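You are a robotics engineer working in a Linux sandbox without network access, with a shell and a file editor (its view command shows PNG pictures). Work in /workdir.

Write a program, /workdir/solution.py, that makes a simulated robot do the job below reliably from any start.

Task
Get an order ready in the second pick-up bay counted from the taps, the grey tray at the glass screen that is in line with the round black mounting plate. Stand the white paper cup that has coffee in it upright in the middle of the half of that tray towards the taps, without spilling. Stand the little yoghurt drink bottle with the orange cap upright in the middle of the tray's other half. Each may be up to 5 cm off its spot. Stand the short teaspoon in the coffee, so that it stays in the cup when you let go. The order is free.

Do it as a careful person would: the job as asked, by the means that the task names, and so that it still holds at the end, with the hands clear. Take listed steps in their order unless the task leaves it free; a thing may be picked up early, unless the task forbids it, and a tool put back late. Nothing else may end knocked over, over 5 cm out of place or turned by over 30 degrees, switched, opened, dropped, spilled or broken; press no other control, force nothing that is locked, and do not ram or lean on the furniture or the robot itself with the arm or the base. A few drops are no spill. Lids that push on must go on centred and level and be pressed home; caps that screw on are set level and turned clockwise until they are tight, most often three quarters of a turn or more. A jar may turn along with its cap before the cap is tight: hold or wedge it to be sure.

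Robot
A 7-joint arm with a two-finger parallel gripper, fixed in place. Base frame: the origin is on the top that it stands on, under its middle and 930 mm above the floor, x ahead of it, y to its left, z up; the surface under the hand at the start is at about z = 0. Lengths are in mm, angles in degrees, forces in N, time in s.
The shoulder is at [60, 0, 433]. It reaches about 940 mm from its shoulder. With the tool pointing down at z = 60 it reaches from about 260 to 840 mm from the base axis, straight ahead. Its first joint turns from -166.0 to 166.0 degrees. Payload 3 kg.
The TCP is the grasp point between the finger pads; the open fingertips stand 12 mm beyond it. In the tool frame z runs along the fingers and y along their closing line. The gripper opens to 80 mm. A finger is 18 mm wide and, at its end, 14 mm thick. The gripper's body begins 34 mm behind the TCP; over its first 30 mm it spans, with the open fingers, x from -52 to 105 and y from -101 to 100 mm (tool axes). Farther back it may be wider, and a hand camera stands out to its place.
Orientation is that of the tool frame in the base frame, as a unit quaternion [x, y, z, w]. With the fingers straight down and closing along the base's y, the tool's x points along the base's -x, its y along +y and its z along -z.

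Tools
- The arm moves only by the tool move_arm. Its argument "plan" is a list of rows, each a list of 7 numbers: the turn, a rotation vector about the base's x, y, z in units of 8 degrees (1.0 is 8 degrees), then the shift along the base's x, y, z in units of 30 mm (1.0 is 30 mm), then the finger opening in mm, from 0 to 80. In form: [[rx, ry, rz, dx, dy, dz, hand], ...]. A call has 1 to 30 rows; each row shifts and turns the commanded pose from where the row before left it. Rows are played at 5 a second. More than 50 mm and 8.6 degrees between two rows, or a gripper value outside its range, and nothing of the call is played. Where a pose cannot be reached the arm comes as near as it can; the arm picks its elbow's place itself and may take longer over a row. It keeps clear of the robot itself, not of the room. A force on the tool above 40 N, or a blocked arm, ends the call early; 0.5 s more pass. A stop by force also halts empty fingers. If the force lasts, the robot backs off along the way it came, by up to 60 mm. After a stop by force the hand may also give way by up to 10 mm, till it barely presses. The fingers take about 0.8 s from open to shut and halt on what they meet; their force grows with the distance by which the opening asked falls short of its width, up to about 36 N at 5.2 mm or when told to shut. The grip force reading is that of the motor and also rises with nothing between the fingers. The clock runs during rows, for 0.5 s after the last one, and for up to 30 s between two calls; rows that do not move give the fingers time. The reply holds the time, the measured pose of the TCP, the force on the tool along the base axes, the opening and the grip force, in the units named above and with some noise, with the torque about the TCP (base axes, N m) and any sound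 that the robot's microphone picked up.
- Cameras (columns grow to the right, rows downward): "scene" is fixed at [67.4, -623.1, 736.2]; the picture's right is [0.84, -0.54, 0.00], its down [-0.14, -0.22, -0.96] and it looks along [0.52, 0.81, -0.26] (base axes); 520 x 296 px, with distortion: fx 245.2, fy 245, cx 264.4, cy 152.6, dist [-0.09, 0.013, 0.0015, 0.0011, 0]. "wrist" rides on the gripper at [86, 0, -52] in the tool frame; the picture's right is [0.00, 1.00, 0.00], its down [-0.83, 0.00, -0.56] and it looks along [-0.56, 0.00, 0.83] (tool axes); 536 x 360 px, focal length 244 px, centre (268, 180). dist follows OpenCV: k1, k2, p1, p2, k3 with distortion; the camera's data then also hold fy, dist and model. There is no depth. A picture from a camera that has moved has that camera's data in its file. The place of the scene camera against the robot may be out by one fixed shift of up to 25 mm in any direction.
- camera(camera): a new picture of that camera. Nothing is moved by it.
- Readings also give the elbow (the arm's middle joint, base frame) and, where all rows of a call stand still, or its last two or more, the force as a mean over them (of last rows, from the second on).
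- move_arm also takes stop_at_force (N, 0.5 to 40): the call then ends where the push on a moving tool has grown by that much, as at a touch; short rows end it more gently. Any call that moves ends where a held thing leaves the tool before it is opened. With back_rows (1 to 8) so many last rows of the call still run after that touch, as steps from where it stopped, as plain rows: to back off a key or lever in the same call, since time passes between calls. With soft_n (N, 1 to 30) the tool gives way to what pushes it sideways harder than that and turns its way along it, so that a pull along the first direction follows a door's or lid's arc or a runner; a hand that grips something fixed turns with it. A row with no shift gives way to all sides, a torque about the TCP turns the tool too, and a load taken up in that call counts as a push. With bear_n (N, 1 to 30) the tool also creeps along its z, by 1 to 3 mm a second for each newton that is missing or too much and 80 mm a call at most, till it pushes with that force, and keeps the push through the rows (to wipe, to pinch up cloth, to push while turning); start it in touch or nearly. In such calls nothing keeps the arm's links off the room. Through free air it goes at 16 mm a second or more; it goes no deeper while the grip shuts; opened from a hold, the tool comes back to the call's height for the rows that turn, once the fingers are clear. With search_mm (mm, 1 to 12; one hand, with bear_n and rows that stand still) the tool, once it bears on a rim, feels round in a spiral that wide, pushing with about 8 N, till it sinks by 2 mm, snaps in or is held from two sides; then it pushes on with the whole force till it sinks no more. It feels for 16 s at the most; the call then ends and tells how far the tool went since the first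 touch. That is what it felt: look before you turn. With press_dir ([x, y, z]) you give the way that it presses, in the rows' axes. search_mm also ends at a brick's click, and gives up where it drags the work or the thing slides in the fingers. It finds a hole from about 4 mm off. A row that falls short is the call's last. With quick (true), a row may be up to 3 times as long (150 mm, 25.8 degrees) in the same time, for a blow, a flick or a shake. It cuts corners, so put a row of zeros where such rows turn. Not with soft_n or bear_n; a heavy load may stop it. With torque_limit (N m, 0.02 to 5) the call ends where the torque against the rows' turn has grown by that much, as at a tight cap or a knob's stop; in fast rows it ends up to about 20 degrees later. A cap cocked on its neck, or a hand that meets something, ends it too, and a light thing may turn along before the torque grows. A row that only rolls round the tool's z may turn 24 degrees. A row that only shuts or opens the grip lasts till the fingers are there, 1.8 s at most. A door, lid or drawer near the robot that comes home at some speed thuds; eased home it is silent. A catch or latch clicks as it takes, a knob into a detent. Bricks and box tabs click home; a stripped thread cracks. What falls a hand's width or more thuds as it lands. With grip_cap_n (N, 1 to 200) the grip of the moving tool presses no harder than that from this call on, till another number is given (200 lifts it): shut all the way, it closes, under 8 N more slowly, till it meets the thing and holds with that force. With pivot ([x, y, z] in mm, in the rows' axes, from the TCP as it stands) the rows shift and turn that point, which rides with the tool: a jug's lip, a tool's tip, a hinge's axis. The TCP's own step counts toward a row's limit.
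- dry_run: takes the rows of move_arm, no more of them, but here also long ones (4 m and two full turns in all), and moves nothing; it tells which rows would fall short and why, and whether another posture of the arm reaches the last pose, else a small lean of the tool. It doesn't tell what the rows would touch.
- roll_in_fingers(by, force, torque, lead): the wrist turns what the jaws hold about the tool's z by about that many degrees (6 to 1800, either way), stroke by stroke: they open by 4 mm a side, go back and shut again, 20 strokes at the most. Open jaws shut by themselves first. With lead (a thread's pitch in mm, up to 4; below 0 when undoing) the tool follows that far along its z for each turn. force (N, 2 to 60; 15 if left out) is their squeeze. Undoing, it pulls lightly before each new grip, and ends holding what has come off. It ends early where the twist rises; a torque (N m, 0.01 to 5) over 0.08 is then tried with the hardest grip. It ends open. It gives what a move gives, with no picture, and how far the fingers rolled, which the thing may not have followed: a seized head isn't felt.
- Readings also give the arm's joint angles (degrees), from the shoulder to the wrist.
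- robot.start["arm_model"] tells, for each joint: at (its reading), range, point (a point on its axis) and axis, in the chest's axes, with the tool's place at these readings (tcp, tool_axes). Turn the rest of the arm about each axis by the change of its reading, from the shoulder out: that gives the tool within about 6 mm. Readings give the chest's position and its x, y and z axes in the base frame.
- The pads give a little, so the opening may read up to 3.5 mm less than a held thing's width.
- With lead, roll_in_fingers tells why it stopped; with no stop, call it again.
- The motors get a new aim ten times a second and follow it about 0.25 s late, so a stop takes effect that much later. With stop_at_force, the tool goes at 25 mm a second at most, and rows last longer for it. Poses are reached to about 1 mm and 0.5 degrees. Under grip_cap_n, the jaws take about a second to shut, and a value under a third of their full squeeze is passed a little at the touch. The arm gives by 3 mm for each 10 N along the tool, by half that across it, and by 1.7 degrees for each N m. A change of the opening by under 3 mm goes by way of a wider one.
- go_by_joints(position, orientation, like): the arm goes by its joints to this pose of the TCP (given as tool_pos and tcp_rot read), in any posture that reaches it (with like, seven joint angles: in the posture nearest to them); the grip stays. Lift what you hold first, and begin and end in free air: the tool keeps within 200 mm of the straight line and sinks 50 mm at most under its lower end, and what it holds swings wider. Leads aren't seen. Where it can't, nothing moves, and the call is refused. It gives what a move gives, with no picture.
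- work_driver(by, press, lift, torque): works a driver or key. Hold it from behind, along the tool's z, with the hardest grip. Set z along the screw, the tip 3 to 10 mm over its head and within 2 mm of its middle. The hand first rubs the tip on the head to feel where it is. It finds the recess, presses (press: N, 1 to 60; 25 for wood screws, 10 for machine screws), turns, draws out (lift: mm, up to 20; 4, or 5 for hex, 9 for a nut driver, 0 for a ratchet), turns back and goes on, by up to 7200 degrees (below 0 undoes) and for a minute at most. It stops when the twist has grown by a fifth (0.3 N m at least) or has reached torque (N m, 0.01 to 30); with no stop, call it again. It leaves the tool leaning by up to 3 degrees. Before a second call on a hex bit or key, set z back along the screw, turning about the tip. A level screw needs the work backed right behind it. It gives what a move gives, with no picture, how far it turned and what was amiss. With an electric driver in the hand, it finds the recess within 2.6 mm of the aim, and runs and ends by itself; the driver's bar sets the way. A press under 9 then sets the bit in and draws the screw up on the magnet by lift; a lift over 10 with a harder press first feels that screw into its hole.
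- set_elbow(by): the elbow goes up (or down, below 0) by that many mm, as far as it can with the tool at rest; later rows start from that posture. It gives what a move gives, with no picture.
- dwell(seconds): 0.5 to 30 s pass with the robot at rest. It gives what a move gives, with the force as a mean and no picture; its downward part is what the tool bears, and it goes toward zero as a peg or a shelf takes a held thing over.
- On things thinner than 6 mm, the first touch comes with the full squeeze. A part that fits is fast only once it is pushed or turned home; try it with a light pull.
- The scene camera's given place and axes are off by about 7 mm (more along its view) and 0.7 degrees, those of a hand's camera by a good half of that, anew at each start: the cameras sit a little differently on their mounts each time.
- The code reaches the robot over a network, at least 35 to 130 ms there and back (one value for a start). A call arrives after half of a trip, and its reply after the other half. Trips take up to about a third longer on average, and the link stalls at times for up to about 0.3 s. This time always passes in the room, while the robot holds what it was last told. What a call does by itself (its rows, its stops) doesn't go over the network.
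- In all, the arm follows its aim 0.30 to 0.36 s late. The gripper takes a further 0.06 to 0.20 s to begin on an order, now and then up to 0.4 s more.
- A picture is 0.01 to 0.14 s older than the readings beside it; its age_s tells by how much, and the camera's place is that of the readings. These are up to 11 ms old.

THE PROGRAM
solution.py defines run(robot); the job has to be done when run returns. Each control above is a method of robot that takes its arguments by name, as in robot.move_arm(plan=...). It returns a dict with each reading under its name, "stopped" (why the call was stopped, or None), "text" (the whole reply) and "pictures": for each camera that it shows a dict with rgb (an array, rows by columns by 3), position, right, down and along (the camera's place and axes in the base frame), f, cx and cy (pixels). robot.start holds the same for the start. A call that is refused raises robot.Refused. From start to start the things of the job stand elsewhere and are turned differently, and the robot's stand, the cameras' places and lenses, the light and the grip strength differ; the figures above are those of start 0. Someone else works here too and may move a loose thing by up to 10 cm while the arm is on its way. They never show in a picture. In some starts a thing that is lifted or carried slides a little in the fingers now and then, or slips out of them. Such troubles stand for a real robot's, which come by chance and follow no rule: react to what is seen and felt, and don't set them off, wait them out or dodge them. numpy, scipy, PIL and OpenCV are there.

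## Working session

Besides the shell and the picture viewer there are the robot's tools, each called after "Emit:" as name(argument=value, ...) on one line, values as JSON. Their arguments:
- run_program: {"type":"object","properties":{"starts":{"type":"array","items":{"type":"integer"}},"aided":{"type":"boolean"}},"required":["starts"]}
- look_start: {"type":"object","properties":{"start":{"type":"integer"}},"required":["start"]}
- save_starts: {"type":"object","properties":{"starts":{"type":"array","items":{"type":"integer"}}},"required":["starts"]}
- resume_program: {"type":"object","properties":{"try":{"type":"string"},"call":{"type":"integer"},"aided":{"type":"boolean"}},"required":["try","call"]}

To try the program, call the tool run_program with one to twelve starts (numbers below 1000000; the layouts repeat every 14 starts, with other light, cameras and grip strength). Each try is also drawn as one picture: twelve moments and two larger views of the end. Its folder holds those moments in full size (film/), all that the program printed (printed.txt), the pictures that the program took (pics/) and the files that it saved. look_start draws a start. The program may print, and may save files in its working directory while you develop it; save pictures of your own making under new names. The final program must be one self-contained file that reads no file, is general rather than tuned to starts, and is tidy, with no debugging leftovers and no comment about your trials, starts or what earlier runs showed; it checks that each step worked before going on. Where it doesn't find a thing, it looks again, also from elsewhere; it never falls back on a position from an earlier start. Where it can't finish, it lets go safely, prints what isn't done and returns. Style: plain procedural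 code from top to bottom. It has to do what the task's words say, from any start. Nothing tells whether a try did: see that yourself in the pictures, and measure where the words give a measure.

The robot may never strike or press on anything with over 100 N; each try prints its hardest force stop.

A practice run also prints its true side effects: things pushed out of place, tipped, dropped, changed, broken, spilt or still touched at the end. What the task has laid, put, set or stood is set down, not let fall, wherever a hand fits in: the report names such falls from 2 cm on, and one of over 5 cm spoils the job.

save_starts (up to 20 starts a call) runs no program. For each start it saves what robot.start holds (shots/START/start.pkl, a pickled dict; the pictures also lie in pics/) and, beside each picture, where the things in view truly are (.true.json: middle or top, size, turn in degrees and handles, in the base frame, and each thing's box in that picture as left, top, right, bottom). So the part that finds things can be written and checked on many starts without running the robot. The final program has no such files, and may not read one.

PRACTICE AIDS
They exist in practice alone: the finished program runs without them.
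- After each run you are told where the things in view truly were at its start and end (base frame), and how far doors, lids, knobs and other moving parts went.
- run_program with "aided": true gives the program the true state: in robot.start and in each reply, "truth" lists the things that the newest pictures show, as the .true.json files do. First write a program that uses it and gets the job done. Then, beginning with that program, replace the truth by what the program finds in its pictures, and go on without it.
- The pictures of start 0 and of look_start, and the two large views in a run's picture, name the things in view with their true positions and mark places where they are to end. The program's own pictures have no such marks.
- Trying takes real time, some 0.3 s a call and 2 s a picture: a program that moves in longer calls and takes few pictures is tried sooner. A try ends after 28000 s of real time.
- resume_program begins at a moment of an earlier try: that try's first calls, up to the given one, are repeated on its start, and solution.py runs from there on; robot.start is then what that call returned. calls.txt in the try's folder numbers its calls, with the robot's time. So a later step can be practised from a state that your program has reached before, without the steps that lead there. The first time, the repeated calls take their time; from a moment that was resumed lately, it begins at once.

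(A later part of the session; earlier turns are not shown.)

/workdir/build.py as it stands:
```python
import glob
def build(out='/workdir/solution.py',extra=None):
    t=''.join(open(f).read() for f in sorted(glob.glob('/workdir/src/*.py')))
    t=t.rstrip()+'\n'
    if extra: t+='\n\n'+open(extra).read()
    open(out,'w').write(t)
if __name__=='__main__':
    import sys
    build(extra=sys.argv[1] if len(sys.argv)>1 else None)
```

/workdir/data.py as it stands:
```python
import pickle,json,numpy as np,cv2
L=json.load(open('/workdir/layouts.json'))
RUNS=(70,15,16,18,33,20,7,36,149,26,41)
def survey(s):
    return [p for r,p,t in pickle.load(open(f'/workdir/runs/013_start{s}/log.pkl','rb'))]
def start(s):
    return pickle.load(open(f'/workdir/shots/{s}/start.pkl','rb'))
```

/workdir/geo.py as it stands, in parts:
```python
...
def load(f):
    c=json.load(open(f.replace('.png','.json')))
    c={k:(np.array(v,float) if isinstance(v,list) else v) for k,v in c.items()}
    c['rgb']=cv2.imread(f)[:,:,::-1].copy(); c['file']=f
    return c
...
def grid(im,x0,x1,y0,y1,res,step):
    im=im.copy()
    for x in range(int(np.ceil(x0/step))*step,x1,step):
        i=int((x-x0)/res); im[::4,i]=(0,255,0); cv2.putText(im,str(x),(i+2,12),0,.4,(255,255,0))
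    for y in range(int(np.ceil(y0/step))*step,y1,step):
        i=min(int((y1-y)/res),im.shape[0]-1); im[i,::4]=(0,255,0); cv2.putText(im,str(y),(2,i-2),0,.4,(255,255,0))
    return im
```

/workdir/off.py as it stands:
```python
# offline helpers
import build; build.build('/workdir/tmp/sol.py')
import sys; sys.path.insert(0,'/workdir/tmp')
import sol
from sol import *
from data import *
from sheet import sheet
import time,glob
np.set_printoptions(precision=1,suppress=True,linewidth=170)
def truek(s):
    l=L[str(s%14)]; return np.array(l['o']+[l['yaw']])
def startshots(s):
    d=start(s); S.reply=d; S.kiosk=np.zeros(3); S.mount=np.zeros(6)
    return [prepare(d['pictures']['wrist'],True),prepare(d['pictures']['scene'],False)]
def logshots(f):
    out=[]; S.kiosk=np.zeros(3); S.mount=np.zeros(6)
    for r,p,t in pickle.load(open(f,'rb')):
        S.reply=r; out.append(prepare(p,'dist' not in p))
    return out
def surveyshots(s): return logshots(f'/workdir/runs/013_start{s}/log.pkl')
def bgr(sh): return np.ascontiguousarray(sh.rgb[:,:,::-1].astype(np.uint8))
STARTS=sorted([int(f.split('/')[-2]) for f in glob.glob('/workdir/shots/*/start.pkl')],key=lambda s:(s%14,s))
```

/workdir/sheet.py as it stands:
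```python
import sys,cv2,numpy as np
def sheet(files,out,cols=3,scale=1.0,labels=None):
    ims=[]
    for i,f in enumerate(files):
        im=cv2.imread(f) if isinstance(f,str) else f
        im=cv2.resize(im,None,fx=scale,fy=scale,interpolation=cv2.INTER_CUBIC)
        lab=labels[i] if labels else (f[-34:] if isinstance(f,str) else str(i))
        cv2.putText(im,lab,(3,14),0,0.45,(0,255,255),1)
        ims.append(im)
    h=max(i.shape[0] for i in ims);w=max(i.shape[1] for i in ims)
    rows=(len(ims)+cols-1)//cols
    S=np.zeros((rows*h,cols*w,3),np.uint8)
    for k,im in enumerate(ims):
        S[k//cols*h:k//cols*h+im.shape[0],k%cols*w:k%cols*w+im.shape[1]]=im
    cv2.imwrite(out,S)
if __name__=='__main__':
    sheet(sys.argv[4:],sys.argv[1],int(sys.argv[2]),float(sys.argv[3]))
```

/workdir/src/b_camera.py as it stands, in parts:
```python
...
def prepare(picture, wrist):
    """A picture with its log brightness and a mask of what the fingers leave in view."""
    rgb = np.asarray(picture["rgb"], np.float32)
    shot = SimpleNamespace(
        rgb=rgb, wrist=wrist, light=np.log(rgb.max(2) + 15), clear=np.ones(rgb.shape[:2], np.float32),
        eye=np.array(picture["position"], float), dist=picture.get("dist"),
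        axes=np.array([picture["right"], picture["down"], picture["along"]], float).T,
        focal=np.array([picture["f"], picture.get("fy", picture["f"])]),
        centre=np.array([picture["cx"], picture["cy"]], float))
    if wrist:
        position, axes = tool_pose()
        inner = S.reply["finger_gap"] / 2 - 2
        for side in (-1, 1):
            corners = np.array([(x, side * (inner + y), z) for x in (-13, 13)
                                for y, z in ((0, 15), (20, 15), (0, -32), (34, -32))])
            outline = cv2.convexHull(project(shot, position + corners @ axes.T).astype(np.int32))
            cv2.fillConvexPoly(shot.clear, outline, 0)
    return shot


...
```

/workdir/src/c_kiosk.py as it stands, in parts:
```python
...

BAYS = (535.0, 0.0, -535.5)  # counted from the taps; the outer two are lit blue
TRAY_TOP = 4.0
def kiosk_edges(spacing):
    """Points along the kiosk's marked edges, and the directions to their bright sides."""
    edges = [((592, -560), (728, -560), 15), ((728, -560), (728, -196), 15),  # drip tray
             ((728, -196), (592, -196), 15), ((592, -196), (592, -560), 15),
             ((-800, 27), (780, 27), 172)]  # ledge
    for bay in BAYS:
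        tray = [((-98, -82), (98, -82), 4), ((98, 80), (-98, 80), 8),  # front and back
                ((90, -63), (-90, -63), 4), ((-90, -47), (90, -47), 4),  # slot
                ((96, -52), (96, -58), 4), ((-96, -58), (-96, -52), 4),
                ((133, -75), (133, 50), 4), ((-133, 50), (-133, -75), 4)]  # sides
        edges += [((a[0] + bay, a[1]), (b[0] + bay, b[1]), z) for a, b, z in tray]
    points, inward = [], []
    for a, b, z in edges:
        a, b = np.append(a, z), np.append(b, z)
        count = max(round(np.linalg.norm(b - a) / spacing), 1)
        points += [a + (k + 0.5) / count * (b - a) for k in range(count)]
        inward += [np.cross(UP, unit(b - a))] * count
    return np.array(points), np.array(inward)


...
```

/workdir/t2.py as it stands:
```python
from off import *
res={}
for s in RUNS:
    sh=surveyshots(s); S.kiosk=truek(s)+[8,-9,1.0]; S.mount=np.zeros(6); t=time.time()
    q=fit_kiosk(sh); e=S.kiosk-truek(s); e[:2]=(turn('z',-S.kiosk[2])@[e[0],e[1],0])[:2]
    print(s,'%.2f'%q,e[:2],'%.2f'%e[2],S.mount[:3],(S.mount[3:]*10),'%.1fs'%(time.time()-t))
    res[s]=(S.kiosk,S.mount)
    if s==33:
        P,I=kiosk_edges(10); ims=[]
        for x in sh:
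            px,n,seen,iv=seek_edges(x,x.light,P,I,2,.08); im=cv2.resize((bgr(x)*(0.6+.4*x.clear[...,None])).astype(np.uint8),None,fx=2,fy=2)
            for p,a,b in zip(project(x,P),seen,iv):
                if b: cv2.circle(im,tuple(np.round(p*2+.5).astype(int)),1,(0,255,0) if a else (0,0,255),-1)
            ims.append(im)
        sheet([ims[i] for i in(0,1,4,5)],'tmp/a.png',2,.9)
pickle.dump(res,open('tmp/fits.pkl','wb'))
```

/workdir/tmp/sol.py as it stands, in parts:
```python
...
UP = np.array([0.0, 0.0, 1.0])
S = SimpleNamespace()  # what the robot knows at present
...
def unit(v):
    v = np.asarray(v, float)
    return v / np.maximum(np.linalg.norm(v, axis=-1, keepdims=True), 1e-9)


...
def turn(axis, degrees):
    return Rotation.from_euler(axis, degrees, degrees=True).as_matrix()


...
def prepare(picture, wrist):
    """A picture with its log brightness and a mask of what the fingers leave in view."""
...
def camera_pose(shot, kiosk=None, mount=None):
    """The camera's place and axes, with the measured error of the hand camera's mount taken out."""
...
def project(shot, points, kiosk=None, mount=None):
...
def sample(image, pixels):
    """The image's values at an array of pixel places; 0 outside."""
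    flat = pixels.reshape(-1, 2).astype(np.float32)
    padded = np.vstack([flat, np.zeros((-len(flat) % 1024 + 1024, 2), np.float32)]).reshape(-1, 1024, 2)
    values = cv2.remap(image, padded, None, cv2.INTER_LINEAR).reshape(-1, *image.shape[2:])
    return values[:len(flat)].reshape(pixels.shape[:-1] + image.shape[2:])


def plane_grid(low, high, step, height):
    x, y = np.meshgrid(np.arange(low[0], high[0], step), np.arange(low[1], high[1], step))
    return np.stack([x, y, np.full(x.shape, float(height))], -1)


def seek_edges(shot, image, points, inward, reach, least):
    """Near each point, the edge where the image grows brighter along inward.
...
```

View /workdir/tmp/a.png

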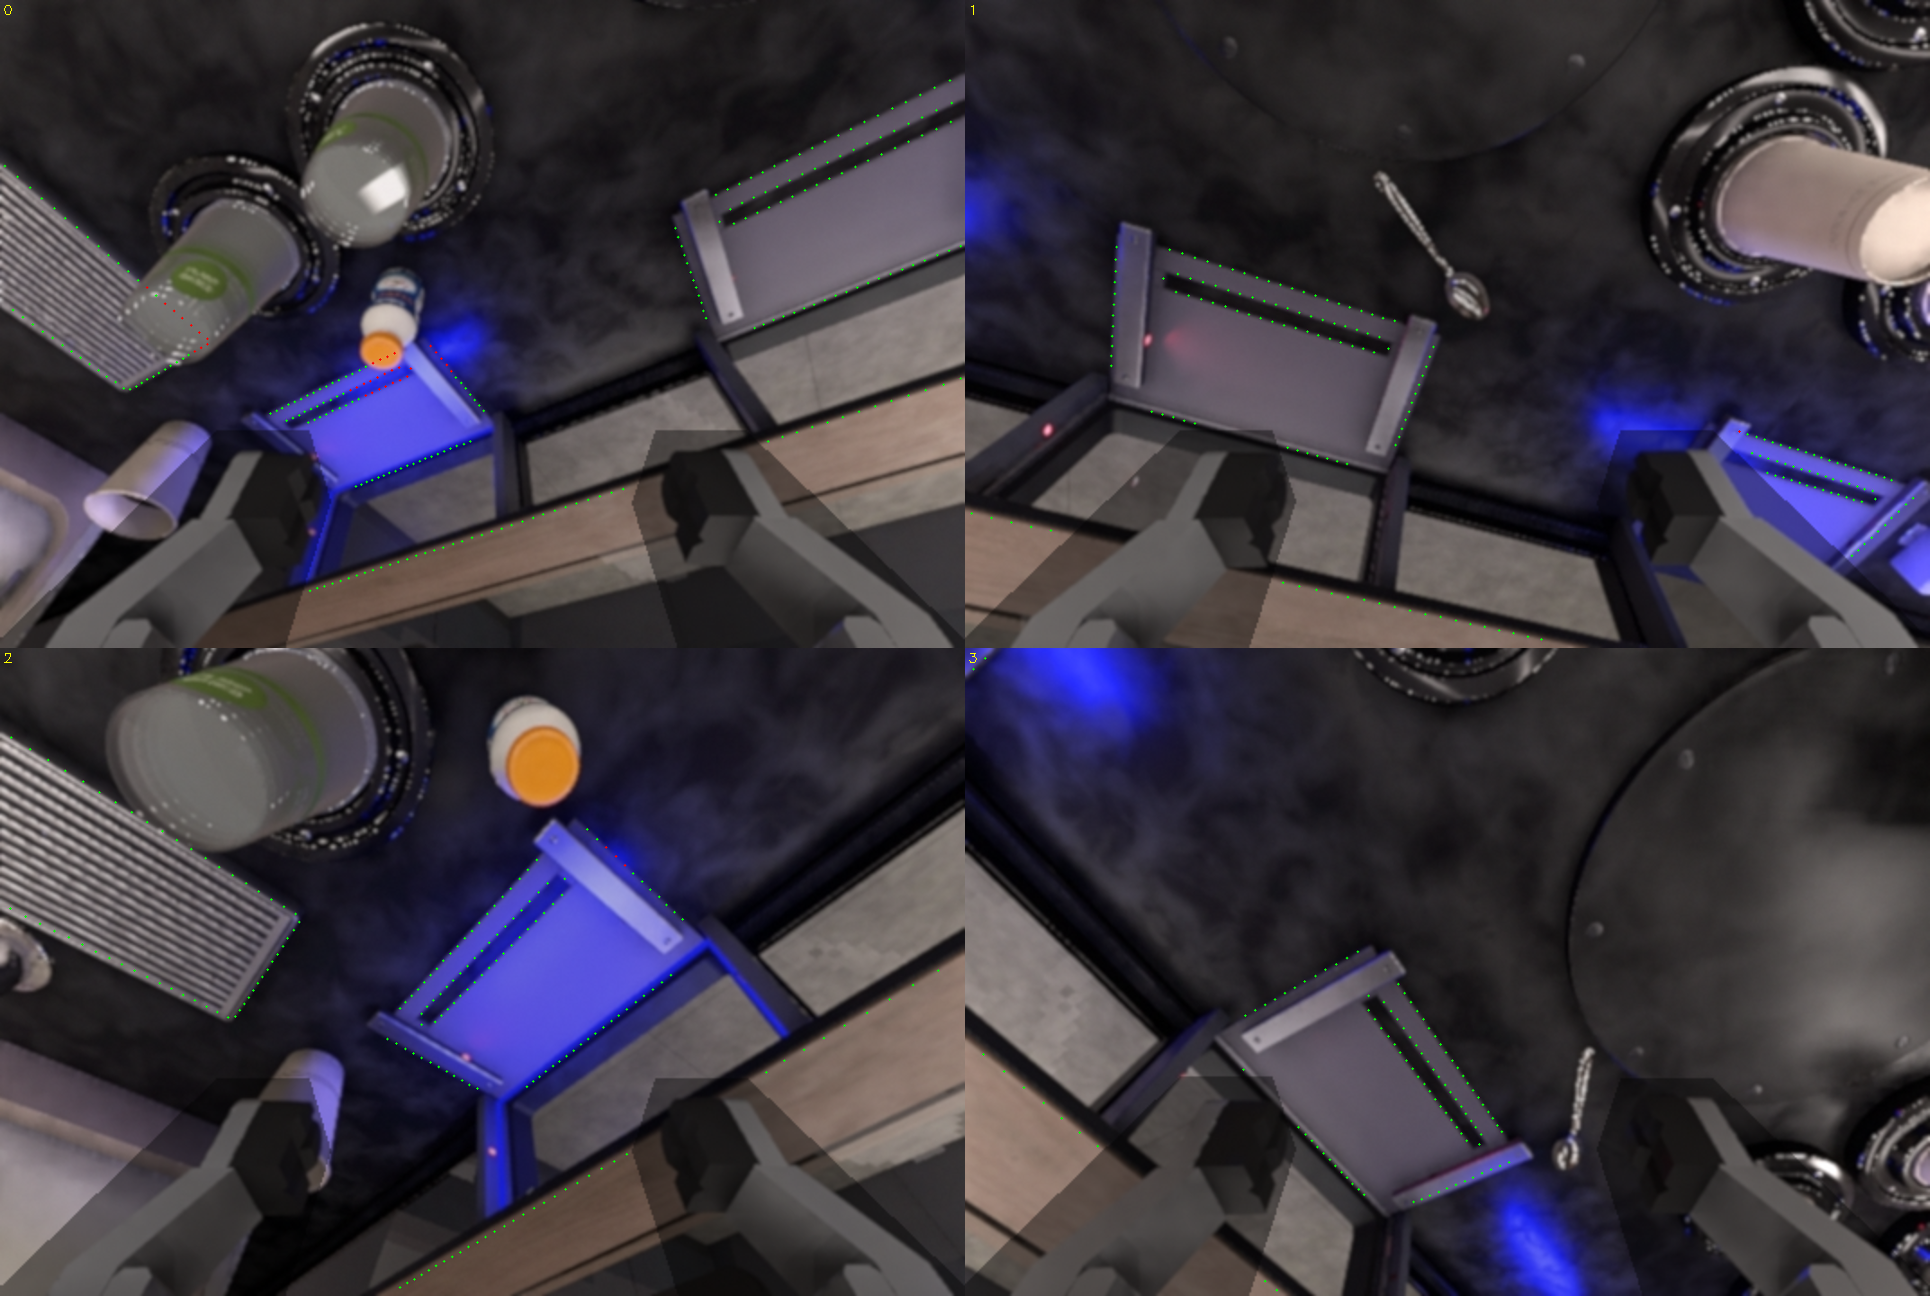

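```bash
cd /workdir; cat > t3.py <<'E'
from off import *
res=pickle.load(open('tmp/fits.pkl','rb'))
base=[((592, -560), (728, -560), 15), ((728, -560), (728, -196), 15),((728, -196), (592, -196), 15), ((592, -196), (592, -560), 15),((-800, 27), (780, 27), 172)]
tray = [((-98, -82), (98, -82), 4), ((98, 80), (-98, 80), 8),((90, -63), (-90, -63), 4), ((-90, -47), (90, -47), 4),((96, -52), (96, -58), 4), ((-96, -58), (-96, -52), 4),((133, -75), (133, 50), 4), ((-133, 50), (-133, -75), 4)]
P=[];I=[];E=[];B=[]
for b,bx in enumerate((None,535,0,-535.5)):
  for e,(a,c,z) in enumerate(base if bx is None else tray):
    a,c=np.append(a,z)+[bx or 0,0,0],np.append(c,z)+[bx or 0,0,0]; n=max(round(np.linalg.norm(c-a)/10),1)
    for k in range(n): P.append(a+(k+.5)/n*(c-a)); I.append(np.cross(UP,unit(c-a))); E.append(e+(0 if bx is None else 5)); B.append(b)
P,I,E,B=map(np.array,(P,I,E,B))
SH={s:surveyshots(s) for s in RUNS}
def pts(x): return P+I*x[:13][E,None]+UP*x[13:26][E,None]+np.outer(np.array([0,x[26],0,x[27]])[B],[1,0,0])
x=np.concatenate([np.zeros(28)]+[res[s][1] for s in RUNS])
for reach in(6,4,3,2,2):
    ed={}
    for k,s in enumerate(RUNS):
        S.kiosk=truek(s); S.mount=x[28+6*k:34+6*k]
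        ed[s]=[seek_edges(sh,sh.light,pts(x),I,reach,.08) for sh in SH[s]]
    def f(x,idx=False):
        p=pts(x); r=[];ii=[]
        for k,s in enumerate(RUNS):
            for sh,(px,n,seen,_) in zip(SH[s],ed[s]): r.append(((project(sh,p[seen],truek(s),x[28+6*k:34+6*k])-px[seen])*n[seen]).sum(1)); ii.append(E[seen])
        if idx: return np.concatenate(r),np.concatenate(ii)
        return np.concatenate(r+[x[:28]*.05,(x[28:].reshape(-1,6)/[3,3,3,.35,.35,.35]).ravel()*.3])
    x=least_squares(f,x,loss='cauchy',f_scale=reach/4,x_scale='jac',max_nfev=8).x
r,ii=f(x,True)
for e,d in enumerate(base+tray): print(d,'in %.1f dz %.1f'%(x[e],x[13+e]),'n',(ii==e).sum(),'med %.2f'%np.median(abs(r[ii==e])) if (ii==e).any() else '')
print(x[26:28]); print(x[28:].reshape(-1,6)*[1,1,1,10,10,10])
E
python3 t3.py
```

```text
((592, -560), (728, -560), 15) in 0.0 dz -0.0 n 0 
((728, -560), (728, -196), 15) in 3.0 dz 8.1 n 339 med 0.16
((728, -196), (592, -196), 15) in -1.6 dz 2.9 n 435 med 0.22
((592, -196), (592, -560), 15) in -2.3 dz 4.1 n 405 med 0.20
((-800, 27), (780, 27), 172) in -11.3 dz 5.2 n 1416 med 0.33
((-98, -82), (98, -82), 4) in 1.8 dz -1.6 n 1681 med 0.18
((98, 80), (-98, 80), 8) in -4.4 dz -3.3 n 1496 med 0.19
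((90, -63), (-90, -63), 4) in -2.7 dz -0.6 n 1435 med 0.18
((-90, -47), (90, -47), 4) in 2.2 dz -2.0 n 1473 med 0.23
((96, -52), (96, -58), 4) in -0.4 dz -1.3 n 66 med 0.33
((-96, -58), (-96, -52), 4) in -1.0 dz 1.2 n 71 med 0.40
((133, -75), (133, 50), 4) in -1.1 dz -0.4 n 782 med 0.31
((-133, 50), (-133, -75), 4) in 0.0 dz 2.6 n 850 med 0.33
[ 0.1 12.8]
[[ 1.2 -4.  -0.1 -8.4 -3.1  1.2]
 [ 4.5 -2.5 -3.7 -7.8 -1.8 -3.1]
 [ 0.1  2.2 -6.8 -1.3 -4.   1.4]
 [-1.5  0.1  2.1 -0.  -1.5 -1. ]
 [-0.9  2.9 -0.2 -5.8 -0.6  3.1]
 [-3.4 -3.2 -2.8 -1.1  0.3  1.6]
 [-2.1  0.3 -3.8 -1.4  1.7 -1.6]
 [-1.4  3.1 -6.9  0.2 -0.1  3.3]
 [ 4.3  2.2 -1.6  0.7 -3.1 -0.6]
 [ 2.2  1.7 -0.6 -3.4 -4.7 -5.2]
 [-1.   0.3  4.6  2.3 -1.6 -2.2]]
```

```bash
cd /workdir; cat >> off.py <<'E'
def fileshot(f,gap=80):
    c=json.load(open(f.replace('.png','.json'))); c['rgb']=cv2.imread(f)[:,:,::-1]
    if 'dist' in c: return prepare(c,False)
    A=np.array([c['right'],c['down'],c['along']]).T; C=np.array([[0,1,0],unit([-.83,0,-.56]),unit([-.56,0,.83])]).T
    R=A@C.T; S.reply=dict(tool_pos=np.array(c['position'])-R@[86,0,-52],tcp_rot=Rotation.from_matrix(R).as_quat(),finger_gap=gap)
    return prepare(c,True)
E
ls runs; cat > t4.py <<'E'
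from off import *
S.kiosk=truek(31); S.mount=np.zeros(6)
fs=sorted(glob.glob('runs/0{08,11,12}_start31/pics/*wrist.png'))+sorted(glob.glob('runs/008_start31/pics/*wrist.png')+glob.glob('runs/011_start31/pics/*wrist.png')+glob.glob('runs/012_start31/pics/*wrist.png'))
ims=[]
for f in fs:
    sh=fileshot(f); e,A=camera_pose(sh)
    uv=project(sh,np.array([[e[0]+d,27,172.] for d in range(-200,200,20)]))
    ok=((uv>0)&(uv<[536,360])).all(1).sum()
    if ok>4:
        print(f,e,ok); im=cv2.resize(bgr(sh),None,fx=1.2,fy=1.2)
        for (y,z),c in(((27,172),(0,255,0)),((15.7,177),(0,0,255)),((27,158),(255,255,0))):
            for p in project(sh,np.array([[e[0]+d,y,z] for d in range(-400,400,20)],float)): cv2.circle(im,tuple((p*1.2).astype(int)),1,c,-1)
        ims.append((e[2],im))
ims.sort(key=lambda a:a[0]); sheet([i[1] for i in ims[:6]],'tmp/a.png',3,1)
E
python3 t4.py
```

```text
001_start0
003_start2
008_start31
009_start11
010_start31
011_start31
012_start31
013_start149
013_start15
013_start16
013_start18
013_start20
013_start26
013_start33
013_start36
013_start41
013_start7
013_start70
013_start94
runs/008_start31/pics/000_wrist.png [ -82.2 -319.3  385.1] 14
runs/008_start31/pics/002_wrist.png [  -0.1 -286.1  401.5] 20
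runs/008_start31/pics/004_wrist.png [ -58.5 -219.4  168. ] 14
runs/008_start31/pics/007_wrist.png [ -60.5 -171.4  322. ] 20
runs/008_start31/pics/009_wrist.png [-186.3 -128.8  311.9] 7
runs/008_start31/pics/012_wrist.png [-183.8 -215.4  302.3] 20
runs/008_start31/pics/021_wrist.png [  40.4 -213.3  311.8] 12
runs/008_start31/pics/024_wrist.png [ 240.1 -186.7  272.5] 20
runs/008_start31/pics/026_wrist.png [122.5 -80.2 264.8] 7
runs/008_start31/pics/029_wrist.png [  21.8 -118.9  269.7] 5
runs/008_start31/pics/031_wrist.png [ 202.9 -150.2  318.8] 5
runs/008_start31/pics/033_wrist.png [ 298.7 -131.8  349.6] 5
runs/008_start31/pics/043_wrist.png [ 305.5 -200.2  586.1] 7
runs/008_start31/pics/045_wrist.png [ 115.4 -299.7  501. ] 7
runs/011_start31/pics/000_wrist.png [ -82.2 -319.3  385.1] 14
runs/011_start31/pics/003_wrist.png [ 199.1 -243.   294.9] 20
runs/011_start31/pics/006_wrist.png [ 293.1 -171.6  157.2] 20
runs/011_start31/pics/022_wrist.png [ 283.2 -178.1  139.1] 12
runs/011_start31/pics/025_wrist.png [  94.2 -153.6  137. ] 8
runs/011_start31/pics/055_wrist.png [  99.4 -143.4  150.4] 13
runs/011_start31/pics/058_wrist.png [ 100.  -237.6  312.8] 20
runs/011_start31/pics/062_wrist.png [ 155.4 -373.6  133.3] 20
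runs/011_start31/pics/066_wrist.png [ 153.7 -346.6   92.1] 20
runs/011_start31/pics/070_wrist.png [ 154.9 -345.1  131.4] 20
runs/011_start31/pics/081_wrist.png [ -54.3 -145.2  145. ] 17
runs/011_start31/pics/084_wrist.png [  -1.3 -235.7  311.1] 20
runs/011_start31/pics/086_wrist.png [  -1.3 -236.   310.9] 20
runs/012_start31/pics/127_wrist.png [  55.2 -155.8  236.2] 20
runs/012_start31/pics/130_wrist.png [  54.4 -106.9  224.3] 15
runs/012_start31/pics/133_wrist.png [  54.4 -102.   134.7] 13
runs/012_start31/pics/141_wrist.png [  53.8 -114.9  142.4] 15
runs/012_start31/pics/143_wrist.png [  50.5 -177.6  291.2] 20
```

View /workdir/tmp/a.png

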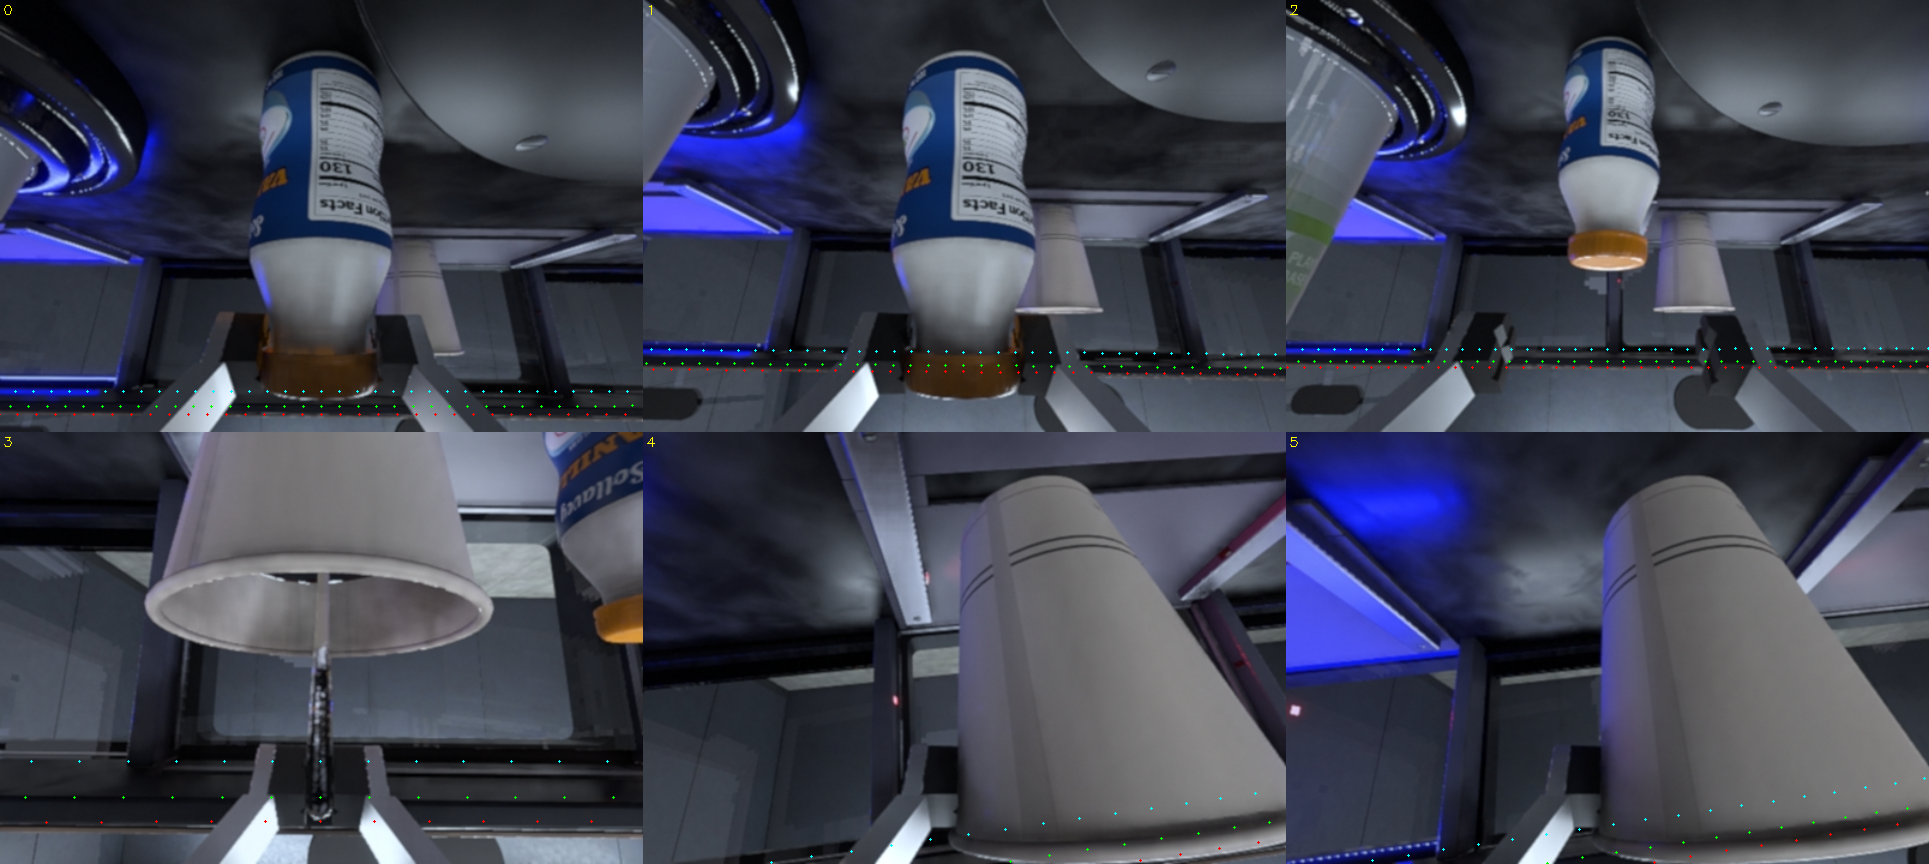

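```bash
cd /workdir; python3 - <<'E'
import re
t=open('t3.py').read()
t=t.replace("base=[((592, -560), (728, -560), 15), ((728, -560), (728, -196), 15),((728, -196), (592, -196), 15), ((592, -196), (592, -560), 15),((-800, 27), (780, 27), 172)]","base=[((590, -560), (728, -560), 19), ((728, -560), (728, -195), 19),((728, -195), (590, -195), 19), ((590, -195), (590, -560), 19),((-800, 15), (780, 15), 178)]")
t=t.replace("tray = [((-98, -82), (98, -82), 4), ((98, 80), (-98, 80), 8),((90, -63), (-90, -63), 4), ((-90, -47), (90, -47), 4),((96, -52), (96, -58), 4), ((-96, -58), (-96, -52), 4),((133, -75), (133, 50), 4), ((-133, 50), (-133, -75), 4)]","tray = [((-98, -80), (98, -80), 3), ((98, 84), (-98, 84), 5),((90, -60.5), (-90, -60.5), 4), ((-90, -45), (90, -45), 3),((95, -50), (95, -56), 4), ((-95, -56), (-95, -50), 4),((134, -75), (134, 50), 4), ((-134, 50), (-134, -75), 4)]")
t=t.replace("(None,535,0,-535.5)","(None,535,0,-535)")
t+='''
S.kiosk=truek(33); k=RUNS.index(33); S.mount=x[28+6*k:34+6*k]
ims=[]
for s,i in((33,1),(36,1),(70,1),(20,1)):
    k=RUNS.index(s); S.kiosk=truek(s); S.mount=x[28+6*k:34+6*k]
    o=sample(SH[s][i].rgb,project(SH[s][i],plane_grid((-700,-120),(-360,110),.75,4)))[::-1,:,::-1].astype(np.uint8)
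    from geo import grid; ims.append(grid(o,-700,-360,-120,110,.75,50))
sheet(ims,'tmp/a.png',4,1)
pickle.dump({s:(truek(s),x[28+6*k:34+6*k]) for k,s in enumerate(RUNS)},open('tmp/fits2.pkl','wb'))
'''
open('t3.py','w').write(t)
E
python3 t3.py
```

```text
((590, -560), (728, -560), 19) in 0.0 dz 0.0 n 0 
((728, -560), (728, -195), 19) in 2.8 dz 4.0 n 339 med 0.16
((728, -195), (590, -195), 19) in -0.6 dz -1.1 n 435 med 0.22
((590, -195), (590, -560), 19) in -0.3 dz 0.2 n 414 med 0.20
((-800, 15), (780, 15), 178) in 0.2 dz -0.6 n 1410 med 0.32
((-98, -80), (98, -80), 3) in -0.2 dz -0.6 n 1683 med 0.18
((98, 84), (-98, 84), 5) in -0.4 dz -0.2 n 1496 med 0.18
((90, -60.5), (-90, -60.5), 4) in -0.2 dz -0.6 n 1435 med 0.18
((-90, -45), (90, -45), 3) in 0.3 dz -1.1 n 1473 med 0.23
((95, -50), (95, -56), 4) in 0.6 dz -1.5 n 65 med 0.34
((-95, -56), (-95, -50), 4) in -0.0 dz 1.1 n 73 med 0.34
((134, -75), (134, 50), 4) in -0.1 dz -0.4 n 782 med 0.30
((-134, 50), (-134, -75), 4) in 1.0 dz 2.5 n 850 med 0.33
[ 0.1 12.2]
[[ 1.2 -4.1 -0.  -8.5 -3.   1.2]
 [ 4.5 -2.4 -3.7 -7.7 -1.8 -3.1]
 [-0.   2.2 -6.8 -1.3 -3.9  1.4]
 [-1.5  0.1  2.1 -0.  -1.5 -1. ]
 [-0.9  2.9 -0.2 -5.8 -0.5  3.1]
 [-3.4 -3.1 -2.8 -1.   0.3  1.6]
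 [-2.1  0.4 -3.8 -1.3  1.7 -1.6]
 [-1.4  3.1 -6.9  0.2 -0.1  3.3]
 [ 4.3  2.2 -1.6  0.6 -3.2 -0.6]
 [ 2.1  1.7 -0.6 -3.4 -4.7 -5.2]
 [-1.   0.3  4.6  2.3 -1.6 -2.2]]
```

View /workdir/tmp/a.png

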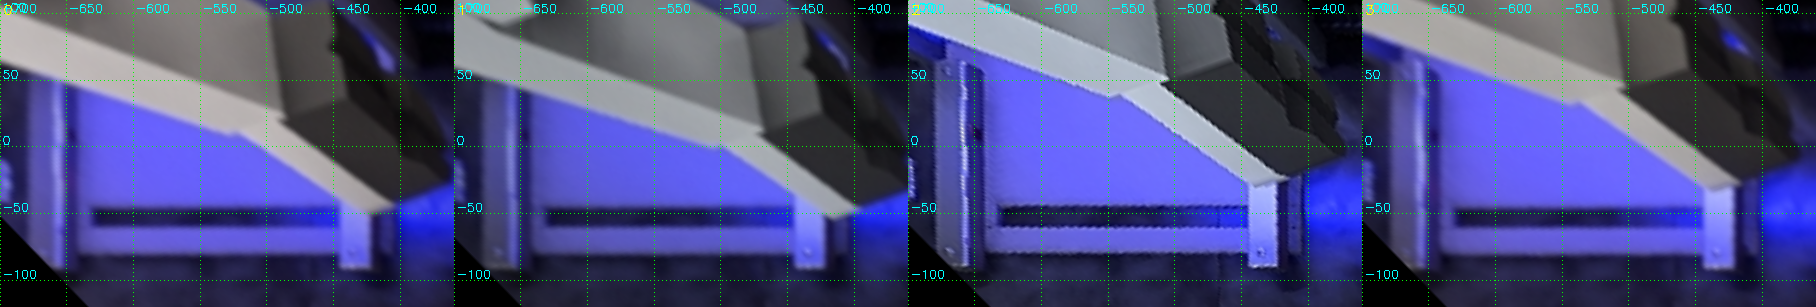

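```bash
cd /workdir; python3 - <<'E'
t=open('src/c_kiosk.py').read()
t=t.replace("(535.0, 0.0, -535.5)","(535.0, 0.0, -535.0)")
a=t.index("    edges = [((592"); b=t.index("        edges += [((a[0]")
t=t[:a]+'''    edges = [((590, -560), (726, -560), 19), ((726, -560), (726, -195), 21),  # drip tray
             ((726, -195), (590, -195), 19), ((590, -195), (590, -560), 19),
             ((-800, 15), (780, 15), 177.5)]  # ledge
    for bay in BAYS:
        tray = [((-98, -80), (98, -80), 2.5), ((98, 84.3), (-98, 84.3), 5),  # front and back
                ((90, -60.3), (-90, -60.3), 3.5), ((-90, -44.8), (90, -44.8), 2),  # slot
                ((95.5, -49), (95.5, -56), 3.5), ((-95.5, -56), (-95.5, -49), 3.5),
                ((134, -75), (134, 50), 4), ((-134, 50), (-134, -75), 4)]  # sides
'''+t[b:]
open('src/c_kiosk.py','w').write(t)
t=open('src/b_camera.py').read()
t=t.replace("for x in (-13, 13)\n                                for y, z in ((0, 15), (20, 15), (0, -32), (34, -32))])","for x in (-12, 10)\n                                for y, z in ((0, 14), (17, 14), (0, -12), (12, -32), (30, -32))])")
open('src/b_camera.py','w').write(t)
E
python3 t2.py; cat > t5.py <<'E'
from off import *
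F=pickle.load(open('tmp/fits.pkl','rb'))
ims=[]
for s in RUNS:
    sh=surveyshots(s); S.kiosk,S.mount=F[s]; l=L[str(s%14)]; c=np.array(l['spoon']); n=0
    g=plane_grid((-100,-40),(100,40),.7,0)@turn('z',l['spoon_yaw']).T+[c[0],c[1],8]
    for x in sh:
        p=project(x,g)
        if sample(x.clear,p)[40:75,40:245].mean()>.95 and n<6: ims.append(sample(x.rgb,p)[::-1,:,::-1].astype(np.uint8)); n+=1
    ims+=[np.zeros_like(ims[0])]*(6-n)
sheet(ims,'tmp/a.png',6,1,labels=[str(RUNS[i//6]) for i in range(len(ims))])
E
python3 t5.py
```

```text
70 0.88 [-0.2 -0.9] 0.05 [ 0.7 -3.9  0.3] [-7.5 -2.   0.4] 0.2s
15 0.89 [ 0.5 -0.1] -0.02 [ 3.1 -2.2 -3.6] [-7.4 -0.3 -2.9] 0.2s
16 0.90 [-0.6  0.1] -0.02 [-0.9  2.1 -6.7] [-1.4 -2.5  1.8] 0.2s
18 0.90 [0.9 0.4] -0.03 [-2.   0.8  2.5] [ 0.5 -1.5 -0.5] 0.1s
33 0.87 [ 0.2 -0.8] 0.02 [-1.8  2.9  0.3] [-5.1  0.7  2.6] 0.2s
20 0.84 [ 1.7 -0.1] 0.05 [-3.3 -1.3 -2.3] [ 1.  -0.9  1.3] 0.1s
7 0.88 [0.1 0.3] -0.00 [-2.2  0.6 -3.5] [-1.4  1.9 -1.3] 0.1s
36 0.89 [-0.   0.2] -0.00 [-2.1  3.3 -6.6] [0.2 1.1 3.4] 0.2s
149 0.89 [ 0.4 -0.6] 0.04 [ 3.5  1.9 -1.6] [ 0.8 -2.1 -0.9] 0.2s
26 0.83 [0.2 0.3] -0.01 [ 1.   1.8 -0.5] [-3.6 -3.3 -4.8] 0.1s
41 0.89 [0.1 0.5] 0.01 [-1.3  0.6  4.9] [ 2.1 -1.2 -2. ] 0.2s
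```

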